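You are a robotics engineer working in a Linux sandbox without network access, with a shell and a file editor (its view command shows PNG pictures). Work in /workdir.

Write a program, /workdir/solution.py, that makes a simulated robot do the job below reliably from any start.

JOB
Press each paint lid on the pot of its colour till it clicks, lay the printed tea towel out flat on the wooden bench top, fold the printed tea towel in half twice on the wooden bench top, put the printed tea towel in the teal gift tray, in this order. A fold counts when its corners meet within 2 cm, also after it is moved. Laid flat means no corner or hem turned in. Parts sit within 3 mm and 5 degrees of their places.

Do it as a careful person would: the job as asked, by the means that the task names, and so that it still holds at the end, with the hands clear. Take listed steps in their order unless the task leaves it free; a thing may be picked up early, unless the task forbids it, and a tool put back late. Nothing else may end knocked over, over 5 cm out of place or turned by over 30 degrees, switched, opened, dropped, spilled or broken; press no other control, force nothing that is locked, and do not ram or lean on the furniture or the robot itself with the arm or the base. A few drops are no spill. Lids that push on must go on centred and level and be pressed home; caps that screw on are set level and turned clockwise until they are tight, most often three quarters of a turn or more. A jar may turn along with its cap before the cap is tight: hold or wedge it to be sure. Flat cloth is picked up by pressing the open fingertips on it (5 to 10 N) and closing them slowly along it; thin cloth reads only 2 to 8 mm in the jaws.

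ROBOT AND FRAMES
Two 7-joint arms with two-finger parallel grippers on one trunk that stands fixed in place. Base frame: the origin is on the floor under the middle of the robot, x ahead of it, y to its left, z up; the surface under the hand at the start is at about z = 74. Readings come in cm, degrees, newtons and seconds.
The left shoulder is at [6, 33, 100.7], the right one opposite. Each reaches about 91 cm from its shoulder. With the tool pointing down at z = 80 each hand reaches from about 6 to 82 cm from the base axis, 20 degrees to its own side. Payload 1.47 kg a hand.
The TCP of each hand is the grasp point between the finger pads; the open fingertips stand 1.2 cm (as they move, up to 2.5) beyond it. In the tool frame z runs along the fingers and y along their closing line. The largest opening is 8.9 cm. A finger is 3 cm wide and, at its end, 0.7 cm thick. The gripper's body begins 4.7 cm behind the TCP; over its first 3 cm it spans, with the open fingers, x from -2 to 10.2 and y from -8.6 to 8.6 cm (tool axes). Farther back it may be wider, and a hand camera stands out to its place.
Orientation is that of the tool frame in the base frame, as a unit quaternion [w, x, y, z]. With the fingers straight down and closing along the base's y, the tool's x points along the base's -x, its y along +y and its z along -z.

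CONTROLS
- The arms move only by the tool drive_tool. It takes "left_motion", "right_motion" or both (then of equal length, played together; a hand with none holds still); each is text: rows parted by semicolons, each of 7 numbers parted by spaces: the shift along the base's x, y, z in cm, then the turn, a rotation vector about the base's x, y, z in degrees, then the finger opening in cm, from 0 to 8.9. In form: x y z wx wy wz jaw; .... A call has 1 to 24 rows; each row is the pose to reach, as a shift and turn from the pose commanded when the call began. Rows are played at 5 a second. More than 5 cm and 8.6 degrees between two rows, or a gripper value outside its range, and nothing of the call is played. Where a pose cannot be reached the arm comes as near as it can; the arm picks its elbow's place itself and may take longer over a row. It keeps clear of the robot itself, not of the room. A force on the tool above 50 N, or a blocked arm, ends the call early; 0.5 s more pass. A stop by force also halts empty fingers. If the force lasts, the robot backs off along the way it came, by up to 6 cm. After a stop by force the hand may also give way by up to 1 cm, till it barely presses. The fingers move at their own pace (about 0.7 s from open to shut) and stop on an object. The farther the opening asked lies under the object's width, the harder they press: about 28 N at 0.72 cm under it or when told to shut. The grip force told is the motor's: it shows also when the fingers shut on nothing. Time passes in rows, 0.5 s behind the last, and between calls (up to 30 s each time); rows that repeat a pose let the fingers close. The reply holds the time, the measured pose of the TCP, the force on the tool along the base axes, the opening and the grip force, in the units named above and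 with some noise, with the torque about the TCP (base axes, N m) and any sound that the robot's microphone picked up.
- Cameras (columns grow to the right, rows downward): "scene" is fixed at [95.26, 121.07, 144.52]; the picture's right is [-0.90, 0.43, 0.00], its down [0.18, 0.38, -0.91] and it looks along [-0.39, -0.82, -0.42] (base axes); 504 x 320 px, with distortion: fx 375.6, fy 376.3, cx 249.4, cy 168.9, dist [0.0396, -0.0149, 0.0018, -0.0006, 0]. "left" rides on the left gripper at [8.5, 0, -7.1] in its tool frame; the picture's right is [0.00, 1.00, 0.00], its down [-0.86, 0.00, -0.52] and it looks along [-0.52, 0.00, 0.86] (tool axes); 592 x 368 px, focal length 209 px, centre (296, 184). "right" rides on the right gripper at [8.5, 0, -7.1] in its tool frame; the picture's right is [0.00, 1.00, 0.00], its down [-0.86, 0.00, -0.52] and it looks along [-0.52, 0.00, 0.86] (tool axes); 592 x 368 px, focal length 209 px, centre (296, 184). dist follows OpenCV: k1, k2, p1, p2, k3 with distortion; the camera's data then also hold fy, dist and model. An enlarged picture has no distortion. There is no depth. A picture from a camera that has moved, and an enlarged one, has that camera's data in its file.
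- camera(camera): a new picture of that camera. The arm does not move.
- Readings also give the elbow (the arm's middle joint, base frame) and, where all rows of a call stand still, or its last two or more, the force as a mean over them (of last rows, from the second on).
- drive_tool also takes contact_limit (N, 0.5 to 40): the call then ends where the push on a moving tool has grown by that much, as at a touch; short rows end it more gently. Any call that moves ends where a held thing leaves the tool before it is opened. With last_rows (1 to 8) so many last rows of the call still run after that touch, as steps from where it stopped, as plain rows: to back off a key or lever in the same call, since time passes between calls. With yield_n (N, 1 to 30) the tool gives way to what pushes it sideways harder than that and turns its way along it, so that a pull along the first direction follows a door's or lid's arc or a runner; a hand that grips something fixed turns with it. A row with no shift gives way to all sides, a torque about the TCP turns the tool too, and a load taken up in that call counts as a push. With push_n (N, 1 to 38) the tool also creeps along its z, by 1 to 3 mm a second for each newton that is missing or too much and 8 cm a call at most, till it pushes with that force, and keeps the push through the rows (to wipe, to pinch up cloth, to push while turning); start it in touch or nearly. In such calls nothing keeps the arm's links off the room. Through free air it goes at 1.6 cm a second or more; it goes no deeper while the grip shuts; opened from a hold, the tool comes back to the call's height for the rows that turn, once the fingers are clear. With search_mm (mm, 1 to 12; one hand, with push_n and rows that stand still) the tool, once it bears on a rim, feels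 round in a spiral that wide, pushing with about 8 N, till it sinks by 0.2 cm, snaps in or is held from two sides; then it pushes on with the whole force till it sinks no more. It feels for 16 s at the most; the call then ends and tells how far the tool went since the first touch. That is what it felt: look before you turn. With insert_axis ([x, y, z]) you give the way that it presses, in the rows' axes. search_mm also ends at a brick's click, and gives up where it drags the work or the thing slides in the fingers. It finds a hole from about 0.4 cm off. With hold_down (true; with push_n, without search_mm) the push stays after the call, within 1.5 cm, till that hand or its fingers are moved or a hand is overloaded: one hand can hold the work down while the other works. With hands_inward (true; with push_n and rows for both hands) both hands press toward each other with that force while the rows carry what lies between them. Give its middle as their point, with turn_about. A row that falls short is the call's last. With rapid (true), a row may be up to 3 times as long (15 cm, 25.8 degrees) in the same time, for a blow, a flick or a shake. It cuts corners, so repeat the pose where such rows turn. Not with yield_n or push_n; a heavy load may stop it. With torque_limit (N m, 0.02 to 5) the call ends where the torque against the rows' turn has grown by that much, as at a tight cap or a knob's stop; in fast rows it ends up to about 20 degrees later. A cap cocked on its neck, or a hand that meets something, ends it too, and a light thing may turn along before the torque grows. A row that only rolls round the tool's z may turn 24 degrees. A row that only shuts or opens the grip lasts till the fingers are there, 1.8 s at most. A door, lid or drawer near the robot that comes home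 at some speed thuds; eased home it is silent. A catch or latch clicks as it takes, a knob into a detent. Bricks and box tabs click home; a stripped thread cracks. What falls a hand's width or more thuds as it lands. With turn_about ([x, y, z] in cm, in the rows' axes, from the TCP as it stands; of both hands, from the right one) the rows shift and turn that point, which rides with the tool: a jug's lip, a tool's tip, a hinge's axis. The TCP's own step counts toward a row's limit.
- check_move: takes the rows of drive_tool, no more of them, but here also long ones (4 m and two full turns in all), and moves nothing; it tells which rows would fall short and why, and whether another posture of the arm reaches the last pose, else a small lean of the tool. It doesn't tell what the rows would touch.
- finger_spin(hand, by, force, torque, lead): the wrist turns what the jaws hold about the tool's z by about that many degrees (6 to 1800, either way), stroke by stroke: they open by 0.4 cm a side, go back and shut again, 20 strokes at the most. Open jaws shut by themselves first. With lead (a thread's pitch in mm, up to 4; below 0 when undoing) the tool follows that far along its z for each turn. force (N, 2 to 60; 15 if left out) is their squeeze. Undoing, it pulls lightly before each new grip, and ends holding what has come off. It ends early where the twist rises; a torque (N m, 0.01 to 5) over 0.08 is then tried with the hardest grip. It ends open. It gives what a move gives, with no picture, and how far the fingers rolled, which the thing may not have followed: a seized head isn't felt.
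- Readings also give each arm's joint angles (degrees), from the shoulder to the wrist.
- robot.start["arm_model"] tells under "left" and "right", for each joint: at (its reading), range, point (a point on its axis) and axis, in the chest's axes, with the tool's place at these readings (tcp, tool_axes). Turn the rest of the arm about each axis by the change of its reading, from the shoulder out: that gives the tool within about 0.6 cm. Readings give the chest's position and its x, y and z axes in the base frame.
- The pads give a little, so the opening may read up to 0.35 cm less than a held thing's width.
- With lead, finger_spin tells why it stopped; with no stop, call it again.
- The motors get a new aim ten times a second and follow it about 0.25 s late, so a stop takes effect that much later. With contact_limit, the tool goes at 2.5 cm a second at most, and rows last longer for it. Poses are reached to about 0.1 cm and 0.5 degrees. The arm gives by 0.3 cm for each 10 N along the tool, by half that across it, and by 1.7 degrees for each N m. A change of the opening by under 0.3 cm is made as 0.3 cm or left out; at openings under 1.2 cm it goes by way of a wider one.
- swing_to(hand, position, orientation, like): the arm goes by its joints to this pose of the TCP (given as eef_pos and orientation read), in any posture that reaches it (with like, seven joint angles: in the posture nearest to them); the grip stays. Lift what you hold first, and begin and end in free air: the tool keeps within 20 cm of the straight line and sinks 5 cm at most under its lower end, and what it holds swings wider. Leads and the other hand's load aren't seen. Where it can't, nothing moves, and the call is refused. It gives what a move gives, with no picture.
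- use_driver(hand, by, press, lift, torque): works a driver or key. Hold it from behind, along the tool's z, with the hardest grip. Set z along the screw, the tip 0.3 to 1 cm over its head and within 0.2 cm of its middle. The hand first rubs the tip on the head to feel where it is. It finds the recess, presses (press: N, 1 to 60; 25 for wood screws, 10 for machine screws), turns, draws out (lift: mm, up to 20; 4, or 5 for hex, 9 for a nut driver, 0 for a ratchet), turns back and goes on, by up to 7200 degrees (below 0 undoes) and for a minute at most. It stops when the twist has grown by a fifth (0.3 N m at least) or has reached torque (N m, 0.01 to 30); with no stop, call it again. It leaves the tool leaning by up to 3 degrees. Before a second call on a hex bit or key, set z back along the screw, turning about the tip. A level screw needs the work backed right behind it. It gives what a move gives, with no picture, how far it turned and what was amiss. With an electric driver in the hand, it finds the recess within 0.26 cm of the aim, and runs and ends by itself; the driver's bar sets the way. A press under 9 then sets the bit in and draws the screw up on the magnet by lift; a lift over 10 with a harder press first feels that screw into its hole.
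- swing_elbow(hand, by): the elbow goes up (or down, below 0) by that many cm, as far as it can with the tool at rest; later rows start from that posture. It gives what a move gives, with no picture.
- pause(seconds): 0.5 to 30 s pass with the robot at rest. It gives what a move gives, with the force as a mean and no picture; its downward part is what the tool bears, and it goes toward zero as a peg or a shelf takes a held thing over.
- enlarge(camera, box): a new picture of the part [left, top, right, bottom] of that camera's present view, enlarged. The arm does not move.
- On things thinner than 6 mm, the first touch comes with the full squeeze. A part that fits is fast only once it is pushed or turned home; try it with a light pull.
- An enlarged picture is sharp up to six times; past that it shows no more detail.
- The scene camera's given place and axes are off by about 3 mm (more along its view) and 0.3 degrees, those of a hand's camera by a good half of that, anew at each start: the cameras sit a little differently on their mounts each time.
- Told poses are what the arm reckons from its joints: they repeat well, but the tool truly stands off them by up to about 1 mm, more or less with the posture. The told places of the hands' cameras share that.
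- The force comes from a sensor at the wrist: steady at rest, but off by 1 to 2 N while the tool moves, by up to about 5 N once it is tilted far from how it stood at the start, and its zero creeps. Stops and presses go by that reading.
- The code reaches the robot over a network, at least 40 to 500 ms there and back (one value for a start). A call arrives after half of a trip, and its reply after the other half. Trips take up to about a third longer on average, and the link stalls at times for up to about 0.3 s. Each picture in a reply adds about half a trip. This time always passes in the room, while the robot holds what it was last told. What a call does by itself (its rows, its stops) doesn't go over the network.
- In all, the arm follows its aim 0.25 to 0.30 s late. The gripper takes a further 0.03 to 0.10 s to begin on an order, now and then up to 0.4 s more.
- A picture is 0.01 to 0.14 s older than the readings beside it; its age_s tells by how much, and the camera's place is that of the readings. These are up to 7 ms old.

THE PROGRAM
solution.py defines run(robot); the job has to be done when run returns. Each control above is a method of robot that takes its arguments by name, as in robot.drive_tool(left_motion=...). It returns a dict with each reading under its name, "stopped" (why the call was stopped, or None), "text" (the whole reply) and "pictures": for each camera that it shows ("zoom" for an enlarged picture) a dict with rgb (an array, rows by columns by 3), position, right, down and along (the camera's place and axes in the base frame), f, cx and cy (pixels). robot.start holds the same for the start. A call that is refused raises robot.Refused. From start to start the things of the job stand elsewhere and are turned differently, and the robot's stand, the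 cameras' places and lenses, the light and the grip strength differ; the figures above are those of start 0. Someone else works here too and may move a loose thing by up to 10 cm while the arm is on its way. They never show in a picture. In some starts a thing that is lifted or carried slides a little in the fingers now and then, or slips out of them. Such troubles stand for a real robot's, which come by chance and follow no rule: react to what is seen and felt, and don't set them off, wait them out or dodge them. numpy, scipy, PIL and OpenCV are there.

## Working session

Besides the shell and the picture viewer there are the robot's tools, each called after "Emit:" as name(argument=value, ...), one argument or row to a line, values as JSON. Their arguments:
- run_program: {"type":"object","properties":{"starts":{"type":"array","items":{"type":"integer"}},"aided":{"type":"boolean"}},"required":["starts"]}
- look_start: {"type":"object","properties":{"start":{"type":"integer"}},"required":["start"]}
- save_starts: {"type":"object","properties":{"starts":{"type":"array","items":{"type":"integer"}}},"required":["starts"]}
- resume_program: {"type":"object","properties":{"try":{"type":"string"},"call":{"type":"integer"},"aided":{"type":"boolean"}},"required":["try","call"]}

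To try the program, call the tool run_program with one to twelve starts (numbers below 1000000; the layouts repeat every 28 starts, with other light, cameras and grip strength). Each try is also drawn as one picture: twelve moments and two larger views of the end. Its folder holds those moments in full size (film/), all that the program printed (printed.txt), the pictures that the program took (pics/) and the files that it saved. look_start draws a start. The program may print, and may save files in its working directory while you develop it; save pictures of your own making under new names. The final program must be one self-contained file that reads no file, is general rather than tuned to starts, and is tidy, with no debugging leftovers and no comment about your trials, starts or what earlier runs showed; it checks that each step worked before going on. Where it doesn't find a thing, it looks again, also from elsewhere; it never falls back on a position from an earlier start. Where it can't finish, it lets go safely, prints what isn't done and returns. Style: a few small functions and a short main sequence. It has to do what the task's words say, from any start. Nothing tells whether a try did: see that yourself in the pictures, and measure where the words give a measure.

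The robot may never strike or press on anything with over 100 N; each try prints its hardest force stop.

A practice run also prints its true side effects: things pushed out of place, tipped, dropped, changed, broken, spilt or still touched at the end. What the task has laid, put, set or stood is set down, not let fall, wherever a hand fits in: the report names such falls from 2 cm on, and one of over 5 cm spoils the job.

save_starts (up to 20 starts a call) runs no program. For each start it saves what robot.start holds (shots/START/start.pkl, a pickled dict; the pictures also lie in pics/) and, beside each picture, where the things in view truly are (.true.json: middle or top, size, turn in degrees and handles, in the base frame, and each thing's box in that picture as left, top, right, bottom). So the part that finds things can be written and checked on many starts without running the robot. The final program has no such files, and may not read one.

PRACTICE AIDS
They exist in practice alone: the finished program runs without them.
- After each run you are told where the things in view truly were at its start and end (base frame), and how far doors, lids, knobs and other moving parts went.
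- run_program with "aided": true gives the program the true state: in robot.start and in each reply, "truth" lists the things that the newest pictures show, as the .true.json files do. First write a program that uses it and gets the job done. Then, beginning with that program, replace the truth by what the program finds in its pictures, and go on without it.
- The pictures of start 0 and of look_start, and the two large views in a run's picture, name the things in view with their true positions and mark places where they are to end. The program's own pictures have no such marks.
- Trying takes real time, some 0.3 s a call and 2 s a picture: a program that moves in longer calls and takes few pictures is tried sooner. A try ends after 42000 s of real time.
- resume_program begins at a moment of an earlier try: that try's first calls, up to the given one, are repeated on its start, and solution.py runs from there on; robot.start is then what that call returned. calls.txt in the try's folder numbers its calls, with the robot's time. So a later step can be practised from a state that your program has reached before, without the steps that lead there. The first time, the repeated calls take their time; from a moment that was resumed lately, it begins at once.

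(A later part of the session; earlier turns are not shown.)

```bash
cd /workdir && ls src && wc -l src/*.py
```

```text
base.py
cloth.py
clothsee.py
dev.py
devcloth.py
dry.py
dry2.py
dry3.py
e1.py
e10.py
e11.py
e12.py
e13.py
e14.py
e15.py
e16.py
e17.py
e18.py
e19.py
e2.py
e20.py
e21.py
e22.py
e23.py
e24.py
e25.py
e26.py
e27.py
e28.py
e29.py
e3.py
e30.py
e31.py
e32.py
e33.py
e34.py
e4.py
e5.py
e6.py
e7.py
e8.py
e9.py
geom.py
lids.py
lidsee.py
main.py
   220 src/base.py
   707 src/cloth.py
   130 src/clothsee.py
    73 src/dev.py
    44 src/devcloth.py
    99 src/dry.py
   164 src/dry2.py
    80 src/dry3.py
    17 src/e1.py
    57 src/e10.py
   115 src/e11.py
   114 src/e12.py
   119 src/e13.py
   152 src/e14.py
   121 src/e15.py
    10 src/e16.py
    19 src/e17.py
    35 src/e18.py
     9 src/e19.py
    18 src/e2.py
   114 src/e20.py
    12 src/e21.py
    48 src/e22.py
    66 src/e23.py
    77 src/e24.py
    65 src/e25.py
    62 src/e26.py
    95 src/e27.py
   129 src/e28.py
     9 src/e29.py
   132 src/e3.py
    26 src/e30.py
    23 src/e31.py
    45 src/e32.py
    84 src/e33.py
    53 src/e34.py
   167 src/e4.py
   107 src/e5.py
    22 src/e6.py
    26 src/e7.py
   289 src/e8.py
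    96 src/e9.py
    66 src/geom.py
   232 src/lids.py
    93 src/lidsee.py
    25 src/main.py
  4466 total
```

```bash
cd /workdir && cat src/cloth.py
```

```text
X, Y = np.eye(2)
FACING = {"left": 270.0, "right": 90.0}
CROSSWISE = {"left": 180.0, "right": 90.0}
BITES, GAP, HEM, INSET, FINGER = (3.0, 3.4, 3.8), 1.2, 2.1, 1.5, 0.7
LAYER, HALF_LAYER, TRAY_FLOOR = 0.13, 0.05, 0.4
LET_FALL = (1.3, 0, 0), (2, 0, 0), (2.7, 0, 0.1), (3.4, 0, 0.3), (3.4, 0, 0.8), (3.4, 0, 2), (3.4, 0, 3.2)
PAT_DOWN = (1.3, 0, 0), (2.3, 0, 0.5), (3.4, 0, 0.9), (3.4, 0, 0.9), (2.4, 1, 0.8), (1.4, 2, 0.2), (1.4, 2, 0), (1.4, 2, 1), (1.4, 2, 5.5)
LEAVE = (1.3, 0, 0), (2, 0, 0), (2.5, 0, 0.3), (2.5, 0, 1.5), (2.5, 0, 3.2)
FOLD_GAP = 2.0
PROBES = 4.5, 2.2, 1.8, 1.4, 1.0, 0.6
Bite = collections.namedtuple("Bite", "xy out yaw")
Pile = collections.namedtuple("Pile", "thickness level depth gap force")
Edge = collections.namedtuple("Edge", "way pile insets yaws")
SINGLE, DOUBLE, FOURFOLD = Pile(LAYER, 0.4, 3.0, GAP, 6), Pile(0.22, 1.1, 3.2, GAP, 9.5), Pile(0.43, 1.1, 2.8, GAP, 13.5)
LOOSE_EDGES = [Edge(way, SINGLE, (inset, 2.5), (270, yaw)) for way, yaw in ((90, 90), (22, 270)) for inset in (2.5, 4.5)]
NEAR_EDGE = Edge(90, SINGLE, (INSET, INSET), (270, 90))
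LEFT_EDGE = Edge(0, DOUBLE, (INSET, 2.8), (270, 270))
LAST_FOLD = Edge(0, FOURFOLD, (3.0, 3.0), (270, 270))


def way_of(ends):
    """The way from an edge's right end, which is given last, to its left one."""
    return unit(ends[0] - ends[1])


def raised(p, by):
    return p + vec(0, 0, by, 0, 0, 0)


def level_reach(hand, p, limit=63.8):
    """The pose, leaning as far as it takes to reach it, but so that both fingertips stay on one level."""
    way = toward(p[3]) * np.sign(toward(p[3]) @ (p[:2] - SHOULDER[hand][:2]))
    p = p.copy()
    for _ in range(15):
        if stretch(hand, p) > limit and way @ unit(p[:2] - SHOULDER[hand][:2]) > 0.3:
            p += vec(0, 0, 0.04, 0, *(2 * way))
    return reachable(hand, p, limit + 0.4)


def levelled(poses, limit=63.8):
    """The poses within reach; a right hand that stands before the left one leans along with it, so that the wrists keep apart."""
    leaning = {h: level_reach(h, p, limit) for h, p in poses.items()}
    if len(poses) == 2 and poses["left"][0] > poses["right"][0] + 8:
        leaning["right"] = level_reach("right", poses["right"] + leaning["left"] - poses["left"], limit)
    return leaning


def abreast(middle, height, span, yaws=FACING, across=Y):
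    """Poses for both hands; across points from the right one to the left one."""
    return {h: reachable(h, pose(middle + SIDE[h] * across * span / 2, TOP + height, yaws[h] + heading(across) - 90)) for h in HANDS}


def over(hand, xy, height, yaw=180.0):
    return {hand: reachable(hand, pose(xy, TOP + height, yaw))}


def apart(bot):
    return norm(bot.pose("left")[:3] - bot.pose("right")[:3])


def carry(bot, *stations, **options):
    """Takes the hands through the stations and makes sure that they got there."""
    if any(p[2] < TOP + 15 and norm(p[4:]) > 56 for station in stations for p in station.values()):
        raise Setback("a place is out of reach")
    stopped = bot.follow({h: [s[h] for s in stations] for h in stations[0]}, **options)["stopped"]
    if stopped or bot.misses(stations[-1]):
        raise Setback(stopped or "a hand fell short")


def visit(bot, station, **options):
    """Takes empty hands as near as they get to a place to look from, if need be in a fresh posture."""
    for _ in range(2):
        if bot.follow({h: [p] for h, p in station.items()}, **options)["stopped"] or not bot.misses(station):
            return
        for h in station:
            bot.relax(h)


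class Bench:
    """The bench's near edge, the tray, and the middle of the free lane to the right of it."""

    def __init__(self, bot):
        self.bot = bot
        for xy in ((48, 25), (40, 40), (55, 30), (45, 15)):
            self.post = over("left", xy, 42)
            visit(bot, self.post, jaw=OPEN)
            pic = bot.look("left")
            if self.find_tray(pic):
                break
        else:
            raise Setback("the tray is not to be seen")
        self.post = over("left", (48, max(25, self.tray[1] + 2)), 42)
        self.lane = np.clip(0, self.tray[1] - 45, self.tray[1] - 39)
        scene = Scene(pic, TOP, ((10, self.lane - 5), (60, self.lane + 22)))
        self.edge = np.median(scene.xy[np.argmax(ndi.binary_opening(scene.wood, iterations=3) | scene.cloth, 0), 0, 0])
        self.area = vec(self.edge, self.lane - 27), vec(self.edge + 76, self.tray[1] + 24)

    def find_tray(self, *pics):
        """The tray is what shows teal both on the level of its rim and on that of its foot."""
        levels = [(Scene(pic, TOP), Scene(pic, TOP + TRAY_HEIGHT)) for pic in pics]
        teal = ndi.binary_opening(np.any([foot.teal & rim.teal for foot, rim in levels], 0), iterations=2)
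        if not teal.any():
            return False
        middle, size, angle = cv2.minAreaRect(np.float32(levels[0][0].xy[largest(ndi.binary_dilation(teal, iterations=20), teal) & teal]))
        log("TRAYSEEN", vec(*middle), vec(*size), angle, TRUTH.get("towel tray", {}).get("top"), TRUTH.get("towel tray", {}).get("yaw"))
        if abs(np.sort(size) - TRAY_SIZE).max() > 2.5:
            return False
        self.tray, self.tray_way = vec(*middle), toward(nearest_turn(angle + 90 * (size[1] > size[0]), 90, 180))
        return True

    def beyond_wall(self, xy):
        return (abs((xy - self.tray) @ np.array([right_of(self.tray_way), self.tray_way]).T) - TRAY_SIZE / 2).max(-1)

    def holds(self, scene):
        """Whether the towel lies within the tray's walls."""
        return np.percentile(self.beyond_wall(scene.points()), 99) < 0.5

    def free(self, xy, margin):
        """Whether these places keep that far from the bench's edge and the tray's walls."""
        return (abs(self.beyond_wall(xy)) > margin) & (xy > self.area[0] + margin - (2.5, 0)).all(-1)

    def has_room(self, bite, opening):
        middle, half = bite.xy + bite.out * opening / 2, toward(bite.yaw + 90) * (opening / 2 + 0.3)
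        return self.free(np.linspace(middle - half, middle + half), 1.9).all()

    def see(self, hand, around=None, radius=9, height=0.2, plain=0.0):
        if around is None:
            return Scene(self.bot.look(hand), TOP + height, self.area)
        return Scene(self.bot.look(hand), TOP + height, (np.maximum(around - radius, self.area[0]), around + radius), 0.1 if radius < 15 else 0.2, plain)

    def survey(self, station, height=0.2):
        """The right hand's view of the towel from there, while the left one makes sure of the tray."""
        visit(self.bot, self.post | station, jaw=OPEN)
        for h in HANDS:
            self.bot.relax(h)
        self.find_tray(self.bot.look("left"))
        return self.see("right", height=height)

    def overview(self):
        return self.survey(over("right", (self.edge + 27, self.lane - 6.5), 38, 90))

    def close_view(self, xy):
        visit(self.bot, over("left", self.bot.pose("left")[:2] + 12 * Y, 22, self.bot.pose("left")[3]))
        scene = self.survey(over("right", xy + 3 * X, 22), 0.5)
        log("FOLDED", vec(*cv2.minAreaRect(np.float32(scene.points()))[1]), scene.area(), TW())
        return scene

    def tray_view(self):
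        visit(self.bot, over("right", self.bot.pose("right")[:2] - 8 * Y, 16, self.bot.pose("right")[3]))
        visit(self.bot, over("left", self.tray, 26, 90) | over("right", (self.edge + 20, self.tray[1] - 45), 24), jaw=OPEN)
        scene = Scene(self.bot.look("left"), TOP + 0.9, (self.tray - 18, self.tray + 18), 0.1)
        log("INTRAY", self.tray, vec(*cv2.minAreaRect(np.float32(scene.points()))[0]), vec(*cv2.minAreaRect(np.float32(scene.points()))[1]), scene.area(), TW())
        return scene

    def ends_below(self, guesses, side, height, radius=9):
        """Each hand's close view of its end of an edge."""
        return np.array([self.see(h, guesses[i], radius, height, 0.01).ends(way_of(guesses), side)[i] for i, h in enumerate(HANDS)])


def above(bites, height):
    return levelled({h: pose(bite.xy, TOP + height, bite.yaw) for h, bite in bites.items()})


def finger_loads(bot, hand, unloaded, spread):
    """The sum of the forces on the two fingertips, and by how much the outer one bears more."""
    force, torque = np.split(bot.wrench(hand) - unloaded, 2)
    torque = 100 * torque - np.cross(TIP * pointing(bot.pose(hand)), force)
    return force[2], 2 * torque[:2] @ right_of(spread) / max(spread @ spread, 1)


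def stroke(bot, bites, jaws, thickness, base, force, heights=(8, 3.5, 1.5), balanced=False):
    """One fingertip holds the cloth down at the bite, while the other one, farther out and that much lower, goes through these openings."""
    def touching(h, jaw):
        slope = drops[h] / (max(jaw, 0 if jaws[-1] else 3) + FINGER)
        height = bases[h] + drops[h] - slope * (jaw + FINGER) / 2
        return pose(bites[h].xy + bites[h].out * jaw / 2, TOP + height, bites[h].yaw, -bites[h].out * np.degrees(slope))

    def at(jaw):
        return {h: advance(touching(h, jaw) + leans[h], TIP - tip_length(jaw)) for h in bites}

    bases, drops = dict.fromkeys(bites, base + 0.05), {h: 1.2 * thickness * norm(bite.out) for h, bite in bites.items()}
    hardest = {h: max((raised(touching(h, jaw), 2) for jaw in jaws), key=lambda p: stretch(h, p)) for h in bites}
    leans = {h: p - hardest[h] for h, p in levelled(hardest).items()}
    carry(bot, *({h: reachable(h, raised(p, z), 64.2) for h, p in at(jaws[0]).items()} for z in heights), jaw=jaws[0])
    unloaded, now = {h: bot.wrench(h) for h in bites}, at(jaws[0])
    carry(bot, now, step=0.4)
    for _ in range(8):
        loads = {h: finger_loads(bot, h, unloaded[h], bite.out * (jaws[0] + FINGER)) for h, bite in bites.items()}
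        log("LOAD", *[vec(*loads[h], drops[h], bases[h]) for h in bites])
        if all(press - balanced * abs(excess) > 0.6 * force for press, excess in loads.values()):
            break
        for h, (press, excess) in loads.items():
            tilt = -0.09 * np.clip(excess / press, -1, 1) if balanced and press > 3 else 0
            drops[h] += tilt
            bases[h] += np.clip((press - force) / 20, -force / 25, 0.6) - tilt / 2
        bot.play({h: [[*motion(now[h], p), jaws[0]]] for h, p in at(jaws[0]).items()})
        now = at(jaws[0])
    log("PRESS")
    if max(loads.values())[0] > 35:
        raise Setback("the fingers stand on something")
    bot.play({h: [[*motion(now[h], at(jaw)[h]), jaw] for jaw in jaws] for h in bites})
    if balanced:
        log("AFTER", *[vec(*finger_loads(bot, h, unloaded[h], bite.out * (jaws[-1] + FINGER))) for h, bite in bites.items()])


def pinch(bot, bench, bites, opening, thickness, base=0.0, force=7):
    """Ploughs the cloth up against the inner fingertip and lifts it. Returns whether the fingers hold any."""
    if not all(bench.has_room(bite, opening) for bite in bites.values()):
        raise Setback("no room for the fingers")
    stroke(bot, bites, (*np.arange(opening, 1.3, -0.5), 0), thickness, base, force)
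    bot.follow({h: [p] for h, p in above(bites, 2.7 + thickness).items()}, step=1.5)
    return all(0.15 < bot.width(h) < 2.5 for h in bites)


def release(bot, outs, steps):
    """Opens outward only, so that the hem between the fingers falls that way; steps give opening, advance and rise."""
    rows = {}
    for h, out in outs.items():
        way, back = rotation(bot.pose(h)).apply([[0, 1, 0], [0, 0, -1]])
        way, back = way * np.sign(way[:2] @ out), back if back[0] < 0 else vec(0, 0, 1)
        rows[h] = [[*(way * jaw / 2 + vec(*out, 0) * ahead + back * max(rise, -way[2] * jaw)), 0, 0, 0, jaw] for jaw, ahead, rise in steps]
    bot.play(rows)


def grip_spots(bench, scene, hand):
    points = scene.xy[ndi.distance_transform_edt(scene.cloth) * scene.cell > 2.6]
    return points[bench.free(points, 5.2) & (abs(norm(points - SHOULDER[hand][:2]) - 49) < 29) & (SIDE[hand] * (points[:, 1] - bench.lane) > -20)]


def take_top_layer(bot, bench, hand, spot, yaw, outward):
    out = toward(nearest_turn(yaw + 90, heading(outward), 180))
    for opening, *touch in ((4.0, 0, 0.3, 7), (6.0, 0.25, 0, 12)):
        if pinch(bot, bench, {hand: Bite(spot - out * opening / 2, out, yaw)}, opening, *touch):
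            return
    raise Setback("the fingers did not get the towel")


def take_anywhere(bot, bench, scene, hand, away_from):
    """Pinches the top layer as far from that point as the hand can."""
    spots = grip_spots(bench, scene, hand)
    if not len(spots):
        raise Setback("the towel is out of reach")
    spot = spots[np.argmax(norm(spots - away_from))]
    yaw = heading(spot - SHOULDER[hand][:2]) + 180
    if stretch(hand, pose(spot, TOP + 3)) < 63.8:
        yaw = nearest_turn(heading(spot - away_from) + 90, 180, 180)
    take_top_layer(bot, bench, hand, spot, yaw, spot - scene.points().mean(0))
    log("PINCHED", hand, bot.width(hand))


def take_corner(bot, bench, hand, corner, depth, yaw):
    bite = Bite(corner.xy + corner.short * INSET + corner.long * depth, -corner.long, nearest_turn(heading(corner.short), yaw, 180))
    return bench.has_room(bite, depth + GAP) and pinch(bot, bench, {hand: bite}, depth + GAP, LAYER)


def drop_end(bot, hand):
    carry(bot, over(hand, bot.pose(hand), 2.5, bot.pose(hand)[3]), step=3)
    bot.play({hand: [[0, 0, rise, 0, 0, 0, 3.5] for rise in (0, 3, 7)]})


def fetch(bot, bench):
    """The left hand brings the towel into the lane. Returns the right hand's view of it and where it was let go."""
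    for offset in (8, -12, 24):
        visit(bot, over("left", bench.tray + (15, offset), 30, 270) | over("right", (bench.edge + 22, bench.lane - 32), 30, 90))
        scene = bench.see("left", height=2)
        if len(grip_spots(bench, scene, "left")):
            break
    take_anywhere(bot, bench, scene, "left", scene.points().mean(0) + (-10 if bench.holds(scene) else 10))
    end = vec(bench.edge + 50, bench.lane + 22)
    carry(bot, over("left", bot.pose("left")[:2] - (4, 4), 36), over("left", (bench.edge + 5, bench.lane + 2), 46))
    carry(bot, over("left", end, 8), step=3.5)
    drop_end(bot, "left")
    visit(bot, bench.post | over("right", (bench.edge + 20, bench.lane + 3), 23, 90), jaw=OPEN)
    bot.relax("right")
    scene = bench.see("right")
    log("FETCHED", TW())
    return scene, end


def trail(bot, bench, scene, away_from):
    """The right hand drags the towel up over the bench's edge, so that a corner comes last. Returns how far it went."""
    start, end = vec(bench.edge - 5, min(bench.lane + 10, 0)), vec(bench.edge + 57, bench.lane - 13)
    take_anywhere(bot, bench, scene, "right", away_from)
    carry(bot, over("right", bot.pose("right"), 15), over("right", (bench.edge + 13, bench.lane), 50), over("right", start, 58))
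    carry(bot, over("right", start, 44), over("right", (start + end) / 2, 20), over("right", end, 8), over("right", end - (17, 9), 17), step=4.2)
    bot.relax("right")
    return start, end


def take_tip(bot, bench, start, end):
    """The left hand takes the trailing corner, if that is far enough from the right one. Returns how far."""
< truncated lines 294-433 >
...ile.thickness), step=1.5)
        release(bot, {h: bite.out for h, bite in hold.bites.items()}, LET_FALL)
    raise Setback("the fingers did not get the whole edge")


def set_down(bot, goal, out):
    carry(bot, *({h: p + vec(*(-back * out), rise, 0, 0, 0) for h, p in goal.items()} for back, rise in ((2, 3), (0, 1.2), (0, 0.4), (0, 0))), step=2.5)


def comb_out(bot, bench, yaws, span):
    """Hangs the towel in front of the bench, draws it up over the edge and lays it down at full length."""
    length, tail = LONG - HEM, vec(max(bench.edge + 4, 27), bench.lane + max(0, 31 - span) / 2)
    too_far = norm(tail + (LONG, span / 2) - SHOULDER["left"][:2]) - 80
    tail[1] += np.clip(too_far, 0, 2)
    way = toward(np.clip(1.5 * (too_far - 4), 0, 4.5))
    grip = span, yaws, -right_of(way)
    front, end = tail - way * (tail[0] - bench.edge + 5), tail + way * length
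    carry(bot, abreast(front + (15, 2), 30, span - 1, {h: (bot.pose(h)[3] + yaws[h]) / 2 for h in HANDS}), abreast(front, LONG + 2, *grip))
    carry(bot, *(abreast(xy, z, *grip) for xy, z in ((front, LONG - 10), (front + 31 * way, 7), (end - 6 * way, 4))), step=3.8)
    set_down(bot, {h: p - vec(*(2.7 * way), 0, 0, 0, 0) for h, p in abreast(end + 2.7 * way, 0.85, *grip).items()}, way)
    release(bot, dict.fromkeys(HANDS, way), PAT_DOWN)
    log("COMBED", tail, TW())


def loose_edge(bench, scene):
    """A short edge that the hands can take, with an end that the print shows to be a corner."""
    for edge in LOOSE_EDGES if scene.area() > 0.62 * LONG * SHORT else ():
        across = scene.axis(toward(edge.way))
        ends = scene.ends(across)
        known = any(norm(c.xy - end) < 3 and abs(c.short @ across) > 0.8 for c in scene.corners(0.6) for end in ends)
        if known and Hold(edge, ends).possible(bench):
            return edge


def spread(bot, bench, scene, edge):
    """Combs the towel out by this loose edge, or else by a short edge that is first found in the heap."""
    if edge:
        take_edge(bot, bench, scene, edge)
        yaws = dict(zip(HANDS, edge.yaws))
        comb_out(bot, bench, yaws, pull_taut(bot, bench, yaws, SHORT - sum(edge.insets))[0])
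    else:
        take_ear(bot, bench, take_diagonal(bot, bench, scene))
        span, twist = pull_taut(bot, bench, CROSSWISE, SHORT - 2)
        comb_out(bot, bench, FACING | {"left": 90 if twist < 0 and span > 25 else 270}, span)


def flatten(bot, bench):
    """Returns the view of the flat towel, if it comes to that."""
    passes = 0
    for turn in range(25):
        scene = bench.overview()
        edge = passes < 3 and loose_edge(bench, scene)
        log("VIEW_flat", turn, scene.lies_flat(), edge and edge.way, scene.cloth.sum() * 0.04 / 1680, TW(), [(np.round(c.xy, 1).tolist(), round(c.flaw, 2)) for c in scene.corners(1)])
        if passes and scene.lies_flat() and Hold(NEAR_EDGE, scene.ends(scene.axis(Y))).possible(bench):
            return scene
        LATE(bot)
        if bot.time_left() < 0:
            break
        passes = passes + 1 if edge else 0
        try:
            spread(bot, bench, scene, edge)
        except Setback as trouble:
            log("SETBACK", trouble, [f.name for f in _tb.extract_tb(trouble.__traceback__)][1:])
            let_go(bot, bench)
            passes *= 3


def turn_over(bot, bench, scene, edge, low, high, arc):
    """Lifts the edge toward the opposite one, whose middle is first drawn within these bounds. Returns the hold and the ends of the lower half."""
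    ends = scene.ends(scene.axis(toward(edge.way)), 1)
    across, hold = way_of(ends), take_edge(bot, bench, scene, edge)
    ends += ends.mean(0).clip(low, high) - ends.mean(0)
    carry(bot, *(hold.poses(ends.mean(0) - right_of(across) * back, across, side, height) for back, height, side in arc), step=2.8)
    ends = bench.ends_below(ends, 1, edge.pile.level, 8.5)
    log("TAILS", *ends, norm(ends[0] - ends[1]) - hold.length, TW())
    if abs(norm(ends[0] - ends[1]) - hold.length) > 3:
        raise Setback("the lower half is out of shape")
    return hold, ends


def lay_on(bot, bench, hold, ends, goal):
    """Sets the ends of the held edge down at the goal, which moves along with the ends of the lower half if they slide ahead."""
    for last in (False, False, True):
        across, slid = way_of(goal), np.zeros(2)
        set_down(bot, hold.poses(goal.mean(0), across, 1, 0.9), right_of(across))
        with contextlib.suppress(Setback):
            slid = ((bench.ends_below(ends, 1, SINGLE.level, 6) - ends) @ right_of(across)).clip(0, 2.5)
        log("SLID", slid, TW())
        if last or max(slid) < 0.7:
            return goal.mean(0), across
        ends, goal = (points + np.outer(slid, right_of(across)) for points in (ends, goal))


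def fold_along(bot, bench, scene):
    """Turns the near half over onto the far one."""
    arc = (29, 26, 0), (22, 20.5, 0), (14, 13, 0)
    hold, ends = turn_over(bot, bench, scene, NEAR_EDGE, None, (max(bench.edge + 28, 55), bench.tray[1] - 40), arc)
    across = way_of(ends)
    goal = ends + np.outer((-0.2, 0.5), right_of(across)) - 0.5 * across
    carry(bot, hold.poses(goal.mean(0) - 6 * right_of(across), way_of(goal), 1, 7), step=2.8)
    middle, across = lay_on(bot, bench, hold, ends, goal)
    log("DOWN", *[bot.pose(h)[:3] for h in HANDS], TW())
    release(bot, dict.fromkeys(HANDS, right_of(across)), PAT_DOWN)
    carry(bot, hold.poses(middle, across, 1, 10))
    log("CORNERS 0", *ends, TW())
    return bench.close_view(middle - X * LONG / 4)


def fold_across(bot, bench, scene):
    """Turns the left half over onto the right one, corners on corners, and smooths its edge outward."""
    arc = (25, 13, 0), (16, 12, 0), (10, 9, 0.4), (6, 7, 0.7)
    hold, ends = turn_over(bot, bench, scene, LEFT_EDGE, (0, min(-14, bench.tray[1] - 38)), None, arc)
    across = way_of(ends)
    out = right_of(across)
    middle = ends[0] + (0.25 - hold.length / 2) * across + 0.4 * out
    set_down(bot, hold.poses(middle, across, 1, 0.9), out)
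    log("DOWN", *[bot.pose(h)[:3] for h in HANDS], TW())
    release(bot, dict.fromkeys(HANDS, out), LET_FALL)
    log("LOOSE", TW())
    stroke(bot, hold.bites_for(middle - 2.8 * out, across, 1), np.arange(1.3, 6, 0.5), -0.12, 0.55, 3.5, (4, 1.5))
    bot.play({h: [[0, 0, rise, 0, 0, 0, 6.2] for rise in (1, 3)] for h in HANDS})
    carry(bot, hold.poses(middle, across, 1, 6), hold.poses(middle, across, 1, 10))
    return bench.close_view(middle + Y * SHORT / 4)


def put_in_tray(bot, bench, scene):
    """Lays the folded towel down with some slack: that evens out what its layers slid in the fingers."""
    hold, across, far = take_edge(bot, bench, scene, LAST_FOLD), bench.tray_way, right_of(bench.tray_way)
    along = (scene.points() - scene.ends(scene.axis(X)).mean(0)) @ way_of(hold.ends)
    middle = bench.tray - (np.percentile(along, (1, 99)).mean() + 0.4) * across
    start, angle = hold.ends.mean(0), heading(way_of(hold.ends))
    way = (0, 0, 11), (0, 0.05, 17), (0.1, 0.3, 21), (0.5, 0.7, 22), (1, 1, 22)
    carry(bot, *(hold.poses(start + (middle + 6.9 * far - start) * gone, toward(angle + (heading(across) - angle) * turned), -1, height)
                 for gone, turned, height in way), step=3.5)
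    log("HUNG", bot.width("left"), bot.width("right"), bot.force("left"), bot.force("right"), TW())
    descent = (6.9, 16.6), (2.4, 13.7), (-7.6, 1.1)
    carry(bot, *(hold.poses(middle + ahead * far, across, -1, height) for ahead, height in descent), step=1.5)
    log("LANDED", middle, far, TW())
    release(bot, dict.fromkeys(HANDS, -far), LEAVE)
    carry(bot, *(hold.poses(middle - 7.6 * far, across, -1, height) for height in (5, 10)))
    return bench.tray_view()


def unfold(bot, bench, scene):
    """Turns the top corner aside and combs the towel out by the next two, which are the ends of a short edge."""
    hem = scene.axis(X)
    inward, yaws = -right_of(hem), {h: FACING[h] + heading(hem) for h in HANDS}
    spot = scene.corner(-inward, hem) - 6 * hem + 3.5 * inward
    log("UNFOLD", spot, TW())
    take_top_layer(bot, bench, "right", spot, yaws["right"], hem)
    carry(bot, *(over("right", spot + part * (10.5 * inward - 9 * hem), height, yaws["right"]) for part, height in ((0.5, 6), (1, 4))), step=3)
    log("PEEL 4", bot.width("right"), TW())
    drop_end(bot, "right")
    carry(bot, over("right", spot - 22 * inward, 14, yaws["right"]))
    take_top_layer(bot, bench, "left", spot, yaws["left"], hem)
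    carry(bot, *(over("left", spot + gone * inward, height, yaw) for gone, height, yaw in ((3, 7, 260), (13, 11, 220), (22, 8, 180))), step=3)
    log("PEEL 3", bot.width("left"), TW())
    take_top_layer(bot, bench, "right", spot, yaws["right"], hem)
    log("PEEL 2", bot.width("right"), TW())
    comb_out(bot, bench, dict.fromkeys(HANDS, 90), SHORT - 8)


def corner_below(bot, bench, hand, guess, ways, level, yaw):
    """The outline's corner as it is seen from straight above."""
    carry(bot, over(hand, guess + 7 * toward(yaw), 8, yaw), jaw=OPEN)
    corner = bench.see(hand, guess, 7, level + 0.4, 0.01).corner(*ways, guess)
    log("OUTLINE", corner, *ways, TW())
    return corner


def pile_heights(bot, hand, spots, level, yaw):
    """The heights at which the shut fingertips rest on these spots, up to the first one that lacks a layer.

    The arm gives outward as it presses, which is made up for."""
    now, heights = pose(spots[0], TOP + level + 3.5, yaw), []
    carry(bot, {hand: raised(now, 2)}, jaw=0)
    carry(bot, {hand: now})
    for xy in spots:
        pressed = pose(xy - 0.2 * unit(xy - SHOULDER[hand][:2]), TOP + level - 0.05, yaw)
        hop = (now, 3.5), (now, 3.5), (xy, 3.5), (xy, 1.6), (xy, 0.7)
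        path = *(pose(place, TOP + level + z, yaw) for place, z in hop[0 if heights else 3:]), pressed, pressed
        stopped, now = bot.play({hand: [[*motion(now, p), 0] for p in path]})["stopped"], pressed
        if stopped:
            raise Setback(stopped)
        heights.append(bot.pose(hand)[2] - TOP - level)
        if heights[-1] < max(heights[:2]) - HALF_LAYER:
            break
    bot.play({hand: [[0, 0, rise, 0, 0, 0, 0] for rise in (2, 5.5)]})
    return heights


def inner_edge(bot, bench, hand, start, out, level, yaw):
    """How far short of the outline the shortest layer ends, and how high the pile is where its hems lie on one another."""
    insets = [inset for inset in PROBES if bench.free(start + (FINGER - inset) * out, 1.9)]
    if len(insets) < 3:
        raise Setback("the corners lie against a wall")
    heights = pile_heights(bot, hand, start + np.outer(FINGER - vec(*insets), out), level, yaw)
    log("PROBES", out, np.round(heights, 3).tolist(), TW())
    full = max(heights[:2])
    profile = [*zip(heights, insets), (full - 2 * HALF_LAYER, insets[-1] - 0.4)]
    low = next(i for i, (height, _) in enumerate(profile) if height < full - HALF_LAYER)
    return np.interp(full - HALF_LAYER, *zip(profile[low], profile[low - 1])) if low else insets[0], max(heights)


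def corner_gap(bot, bench, hand, scene, hem, level):
    """How far apart the four corners lie: the outline shows the outermost ones, and the pile gets thinner where the innermost one ends."""
    ways = np.array([right_of(hem), hem])
    yaws = [nearest_turn(heading(way) + 90, 135, 180) for way in ways]
    corner, gaps, rims = corner_below(bot, bench, hand, scene.corner(*ways), ways, level, yaws[0]), np.zeros(2), np.zeros(2)
    for i in range(2):
        gaps[i], rims[i] = inner_edge(bot, bench, hand, corner - 1.8 * ways[1 - i], ways[i], level, yaws[i])
        if norm(gaps) > tolerance(bot):
            return norm(gaps)
    excess = rims.mean() - pile_heights(bot, hand, [scene.points().mean(0) + 3 * ways[0]], level, yaws[1])[0]
    moved = ways @ (corner_below(bot, bench, hand, corner, ways, level, yaws[1]) - corner)
    log("GAUGE", gaps, excess, moved, norm(gaps + (moved - 0.3).clip(0)), TW())
    return max(norm(gaps + (moved - 0.3).clip(0)), 0 if 0.04 < excess < 0.17 else 3)


def tolerance(bot):
    """The gap between the corners that is let pass: wider as the time for another go runs out."""
    return np.interp(bot.time_left(), (0, 2500, 4000, 9000), (50, 3.2, 2.4, 1.95))


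def neat(bot, scene, layers):
    """Passes the view on if the pile shows its share of the towel's area and of its print."""
    log("NEAT", layers, len(scene.hearts), scene.area())
    if tolerance(bot) < 4 and (len(scene.hearts) < 16 // layers - 1 or not 0.9 < scene.area() * layers / (LONG * SHORT) < 1.17):
        raise Setback("the pile is untidy")
    return scene


def let_go(bot, bench):
    """Lays down in the lane whatever the hands still hold, and lifts them clear."""
    for h in HANDS:
        bot.relax(h)
    holding = [h for h in HANDS if bot.jaw[h] == 0 and bot.width(h) > 0.08]
    if holding and max(bot.pose(h)[2] for h in holding) > TOP + 8:
        middle = np.mean([bot.pose(h)[:2] for h in HANDS], 0)
        spread = {h: (bot.pose(h)[:2] - middle) * min(1, 45 / apart(bot)) for h in HANDS}
        bot.follow({h: [reachable(h, pose(vec(bench.edge + ahead, bench.lane + 3) + spread[h], TOP + height, bot.pose(h)[3]))
                        for ahead, height in ((16, 42), (36, 25), (36, 6))] for h in HANDS})
        bot.follow({h: [reachable(h, pose(bot.pose(h), TOP + 5.5, bot.pose(h)[3]))] for h in HANDS})
    bot.fingers(HANDS, 4)
    for h in sorted(HANDS, key=lambda h: -bot.pose(h)[0]):
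        clear = raised(bot.pose(h), max(0, TOP + 14 - bot.pose(h)[2]))
        bot.go(h, *(reachable(h, clear + vec(0, SIDE[h] * aside, 0, 0, 0, 0)) for aside in (0, 10)))


def fold_and_pack(bot, bench, scene):
    """Returns how far apart the corners lay on the bench or lie in the tray, whichever is more."""
    scene = neat(bot, fold_along(bot, bench, scene), 2)
    scene = neat(bot, fold_across(bot, bench, scene), 4)
    log("JUDGE", TW())
    gap = corner_gap(bot, bench, "right", scene, scene.axis(X), 0)
    if gap > tolerance(bot):
        unfold(bot, bench, scene)
        raise Setback("the corners lay about %.1f cm apart on the bench" % gap)
    log("JUDGED", TW())
    scene = neat(bot, put_in_tray(bot, bench, scene), 4)
    gap = max(gap, corner_gap(bot, bench, "left", scene, scene.axis(Y), TRAY_FLOOR) if bench.holds(scene) else 10)
    if gap > tolerance(bot):
        raise Setback("the corners lie about %.1f cm apart in the tray" % gap)
    return gap


def pack_towel(bot, bench):
    """Begins anew with the flat towel till the corners meet in the tray. Returns how far apart they lie, if it came to that."""
    while scene := flatten(bot, bench):
        try:
            return fold_and_pack(bot, bench, scene)
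        except Setback as trouble:
            log("SETBACK", trouble, [f.name for f in _tb.extract_tb(trouble.__traceback__)][1:], TW())
            print("Folding anew:", trouble)
            let_go(bot, bench)
```

```bash
cd /workdir && sed -n 290,436p src/cloth.py; cat src/main.py; cat tools/final.py
```

```text
def take_tip(bot, bench, start, end):
    """The left hand takes the trailing corner, if that is far enough from the right one. Returns how far."""
    for depth in BITES:
        carry(bot, over("left", start + (17, 0), 23, 270), jaw=OPEN)
        scene = bench.see("left", start + (17, -7), 22)
        if scene.area() < 10:
            return 0
        tip = scene.farthest(start - end)
        inward = unit(scene.points()[norm(scene.points() - tip) < 8].mean(0) - tip)
        seen = [c for c in scene.corners() if norm(c.xy - tip) < 4]
        log("TIP", depth, norm(tip - end), [(np.round(c.xy, 1).tolist(), round(c.flaw, 2)) for c in scene.corners(1)], bot.width("right"), DIST(bot.pose("right")), DIST(vec(*tip, TOP)))
        if norm(tip - end) < 42:
            return 0
        if take_corner(bot, bench, "left", seen[0] if seen else Corner(tip - right_of(inward) * INSET, inward, right_of(inward), 1), depth, 240):
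            return norm(tip - end)
    return 0


def take_diagonal(bot, bench, scene):
    """Returns a span that the hands can spread to."""
    scene, end = (scene, scene.points().mean(0) + (-4, 4)) if len(grip_spots(bench, scene, "right")) else fetch(bot, bench)
    for _ in range(4):
        start, end = trail(bot, bench, scene, end)
        length = take_tip(bot, bench, start, end)
        if length:
            return min(length - 2.5, 44)
        carry(bot, bench.post | over("right", end - (10, 0), 6), jaw={"left": OPEN})
        drop_end(bot, "right")
        scene = bench.overview()
    raise Setback("no two opposite corners found")


def lay_diagonal(bot, bench, span):
    """Laid down by its diagonal the towel shows its other corners. The right hand lets go."""
    near = vec(max(bench.edge + 6, 29), bench.lane + 20 - span / 2)
    carry(bot, abreast(near + (20, 0), 39, span, CROSSWISE), abreast(near + (36, 0), 37, span, CROSSWISE))
    carry(bot, *(abreast(near + (x, 0), z, span, CROSSWISE) for x, z in ((20, 20), (6, 7), (0, 4.5))), step=4)
    bot.play({"right": [[0, 0, rise, 0, 0, 0, 3.5] for rise in (0, 3, 7)]})


def find_ear(bot, bench):
    """The corner next to the one in the left hand, if it lies open."""
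    hold = bot.pose("left")[:2]
    carry(bot, over("right", hold + (24, -19), 24, 90), jaw=OPEN)
    scene = bench.see("right", hold + (28, -12), 22)
    points = scene.points()
    ear = points[np.argmax(points @ toward(25) - 3 * (norm(points - hold) - SHORT).clip(0))]
    short = unit(hold - ear)
    log("EARS", ear, norm(hold - ear), [(np.round(c.xy, 1).tolist(), round(c.flaw, 2), round(heading(c.short) - heading(short))) for c in scene.corners(1)], DIST(bot.pose("left")), DIST(vec(*ear, TOP)))
    seen = [c for c in scene.corners() if norm(c.xy - ear) < 6 and c.short @ short > 0.6]
    if norm(ear - hold) > 23 - 2 * bool(seen):
        return seen[0] if seen else Corner(ear, -right_of(short), short, 1)


def take_ear(bot, bench, span):
    """The right hand changes from the diagonal to the short edge."""
    for again in (False, True):
        if again:
            take_anywhere(bot, bench, bench.see("right"), "right", bot.pose("left")[:2])
        lay_diagonal(bot, bench, max(apart(bot), span - 3) if again else span)
        for depth in BITES:
            ear = find_ear(bot, bench)
            if not ear:
                break
            if take_corner(bot, bench, "right", ear, depth, 160):
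                return
    raise Setback("the fingers did not get the corner")


def pull_taut(bot, bench, yaws, limit):
    """Returns the span at which the held edge is taut, and how it twists the left hand."""
    middle, span = vec(bench.edge + 14, bench.lane + 2), np.clip(apart(bot), 23, 26)
    carry(bot, abreast(middle, 27, span, yaws))
    slack, twist = bot.force("left")[1], bot.state["left_ft_torque"][2]
    while span < limit and slack - bot.force("left")[1] < 4:
        span += 2.5 if span < 27 else 1.2
        carry(bot, abreast(middle, 27, span, yaws))
    log("NOTE U%.1f/%.1f/%.2f" % (span, slack - bot.force("left")[1], bot.state["left_ft_torque"][2] - twist))
    return min(span, limit, SHORT - 2 * INSET), bot.state["left_ft_torque"][2] - twist


class Hold:
    """The way both hands hold an edge of the towel, and where they have to be for any other place of it."""

    def __init__(self, edge, ends, deeper=0.0):
        self.edge, self.ends, self.depth = edge, ends, edge.pile.depth + deeper
        self.length = norm(ends[0] - ends[1])
        self.bites = self.bites_for(ends.mean(0), way_of(ends), -1)
        self.opening = self.depth + edge.pile.gap

    def bites_for(self, middle, across, side):
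        """Side is 1 or -1 for an edge that lies facing to the right or left of its way, and 0 for one that the towel hangs from."""
        out, turn = side * right_of(across), nearest_turn(heading(across), self.edge.way) - 90
        return {h: Bite(middle - out * self.depth + SIDE[h] * across * (self.length / 2 - inset), out, yaw + turn)
                for h, inset, yaw in zip(HANDS, self.edge.insets, self.edge.yaws)}

    def poses(self, middle, across, side, height):
        return {h: reachable(h, pose(bite.xy, TOP + height, bite.yaw), 62.2) for h, bite in self.bites_for(middle, across, side).items()}

    def lifted(self, back, height, flat=1):
        across = way_of(self.ends)
        return self.poses(self.ends.mean(0) + right_of(across) * back, across, -flat, height)

    def possible(self, bench):
        return (way_of(self.ends) @ toward(self.edge.way) > 0.85 and 15.5 < norm(self.bites["left"].xy - self.bites["right"].xy) < SHORT
                and all(bench.has_room(bite, self.opening) and 22.5 < norm(bite.xy - SHOULDER[h][:2]) < 77 for h, bite in self.bites.items()))


def close_on(bot, bench, hold):
    """Returns whether all layers came up with the fingers."""
    pile, far = hold.edge.pile, np.argmax(hold.ends[:, 0])
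    stroke(bot, hold.bites, (*np.arange(hold.opening, 1.3, -0.5), 0), pile.thickness, 0, pile.force, (5.5, 3, 1.5), pile is FOURFOLD)
    log("SHUT", *map(bot.width, HANDS), TW())
    with contextlib.suppress(Setback):
        if pile is SINGLE:
            carry(bot, above(hold.bites, 2.8), step=1.5)
        elif pile is DOUBLE:
            carry(bot, hold.lifted(0, 2.5), hold.lifted(7, 6.5, 0.4), step=2)
            if bench.see(HANDS[far], hold.ends[far], 12).cover(hold.ends[far] - (6, 1), 3.5) > 0.1:
                return False
        else:
            carry(bot, hold.lifted(0, 2.5), hold.lifted(0, 6.5), step=2)
            if not 0.29 < bot.width("left") < 0.85:
                return False
        return min(map(bot.width, HANDS)) > 0.15
    return False


def take_edge(bot, bench, scene, edge):
    """Lifts all layers of the edge by its two ends."""
    hold = Hold(edge, scene.ends(scene.axis(toward(edge.way))))
    for deeper in (0, 0.4, 0.8):
        carry(bot, above({h: bite._replace(xy=bite.xy + (hold.depth - 1.2) * bite.out) for h, bite in hold.bites.items()}, 10), jaw=OPEN)
        hold = Hold(edge, bench.ends_below(hold.ends, -1, edge.pile.level), deeper)
        log("ENDS", round(edge.pile.thickness / 0.11), deeper, *hold.ends, TW())
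        if not hold.possible(bench):
            raise Setback("the edge is out of shape")
        held = close_on(bot, bench, hold)
        log("HELD", held, *[bot.width(h) for h in HANDS], *[bot.pose(h)[:3] for h in HANDS], TW())
        if held:
            return hold
        carry(bot, hold.lifted(-0.3, 2), hold.lifted(-0.5, 0.3 + edge.pile.thickness), step=1.5)
        release(bot, {h: bite.out for h, bite in hold.bites.items()}, LET_FALL)
    raise Setback("the fingers did not get the whole edge")



def report(open_pots, gap):
    if open_pots:
        print("Not done: no lid is pressed home on these pots:", ", ".join(sorted(open_pots)))
    if gap is None:
        print("Not done: the towel does not lie folded in the tray.")
    elif gap > FOLD_GAP:
        print("Not done for certain: the towel was put in the tray, but its corners gauge %.1f cm apart." % gap)
    else:
        print("The towel lies folded in the tray; its corners gauge %.1f cm apart." % gap)


def run(robot):
    bot, bench, open_pots, gap = Bot(robot), None, set(COLOURS), None
    try:
        bench = Bench(bot)
        open_pots = shut_pots(bot, bench)
        gap = None if open_pots else pack_towel(bot, bench)
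    except (Setback, robot.Refused) as trouble:
        print("Stopped:", trouble)
    with contextlib.suppress(robot.Refused):
        if bench:
            let_go(bot, bench)
    report(open_pots, gap)
# builds the final solution.py from src/ (no logging); final.py [PATIENCE] [OUT]
import ast,re,sys
s=''.join(open(f'/workdir/src/{n}.py').read() for n in 'base geom lidsee lids clothsee cloth main'.split())
s=re.sub(r'\n +if balanced:\n +log\(.*','',s)
s=re.sub(r'\n +(log|LATE)\(.*','',s)
s=re.sub(r'( +)scene = (.*)\n\1return scene\n',r'\1return \2\n',s)
s=re.sub(r'( +)corner = (.*)\n\1return corner\n',r'\1return \2\n',s)
s=re.sub(r'( +)held = (.*)\n\1if held:\n',r'\1if \2:\n',s)
s=re.sub(r'( +)scene = (.*)\n\1return scene, end\n',r'\1return \2, end\n',s)
lines=s.split('\n')
for h in [n for n in ast.walk(ast.parse(s)) if isinstance(n,ast.ExceptHandler) and n.name]:
    if not any(isinstance(n,ast.Name) and n.id==h.name for n in ast.walk(h)):
        lines[h.lineno-1]=lines[h.lineno-1].replace(' as '+h.name,'')
s='\n'.join(lines)
for f in [n for n in ast.walk(ast.parse(s)) if isinstance(n,ast.FunctionDef)]:
    st={n.id for n in ast.walk(f) if isinstance(n,ast.Name) and isinstance(n.ctx,ast.Store)}|{a.arg for a in f.args.args}
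    ld={n.id for n in ast.walk(f) if isinstance(n,ast.Name) and isinstance(n.ctx,ast.Load)}
    if st-ld-{'_','self'}: print('unused in',f.name,st-ld-{'_','self'})
t=ast.parse(s)
names=[n.id for n in ast.walk(t) if isinstance(n,ast.Name) and isinstance(n.ctx,ast.Load)]+[n.attr for n in ast.walk(t) if isinstance(n,ast.Attribute)]
defs={n.name for n in ast.walk(t) if isinstance(n,(ast.FunctionDef,ast.ClassDef))}|{n.id for x in t.body if isinstance(x,ast.Assign) for n in ast.walk(x) if isinstance(n,ast.Name) and isinstance(n.ctx,ast.Store)}
print('never used',defs-set(names)-{'run','__init__'})
import builtins
known=defs|set(dir(builtins))|{n.id for n in ast.walk(t) if isinstance(n,ast.Name) and isinstance(n.ctx,ast.Store)}|{n.arg for n in ast.walk(t) if isinstance(n,ast.arg)}|{(a.asname or a.name) for n in ast.walk(t) if isinstance(n,(ast.Import,ast.ImportFrom)) for a in n.names}|{'trouble'}
print('undefined',{n.id for n in ast.walk(t) if isinstance(n,ast.Name)}-known)
if len(sys.argv)>1: s=re.sub(r'PATIENCE_S = \d+','PATIENCE_S = '+sys.argv[1],s)
open(sys.argv[2] if len(sys.argv)>2 else '/workdir/solution.py','w').write(s); print(len(s.split('\n')),'lines')
```

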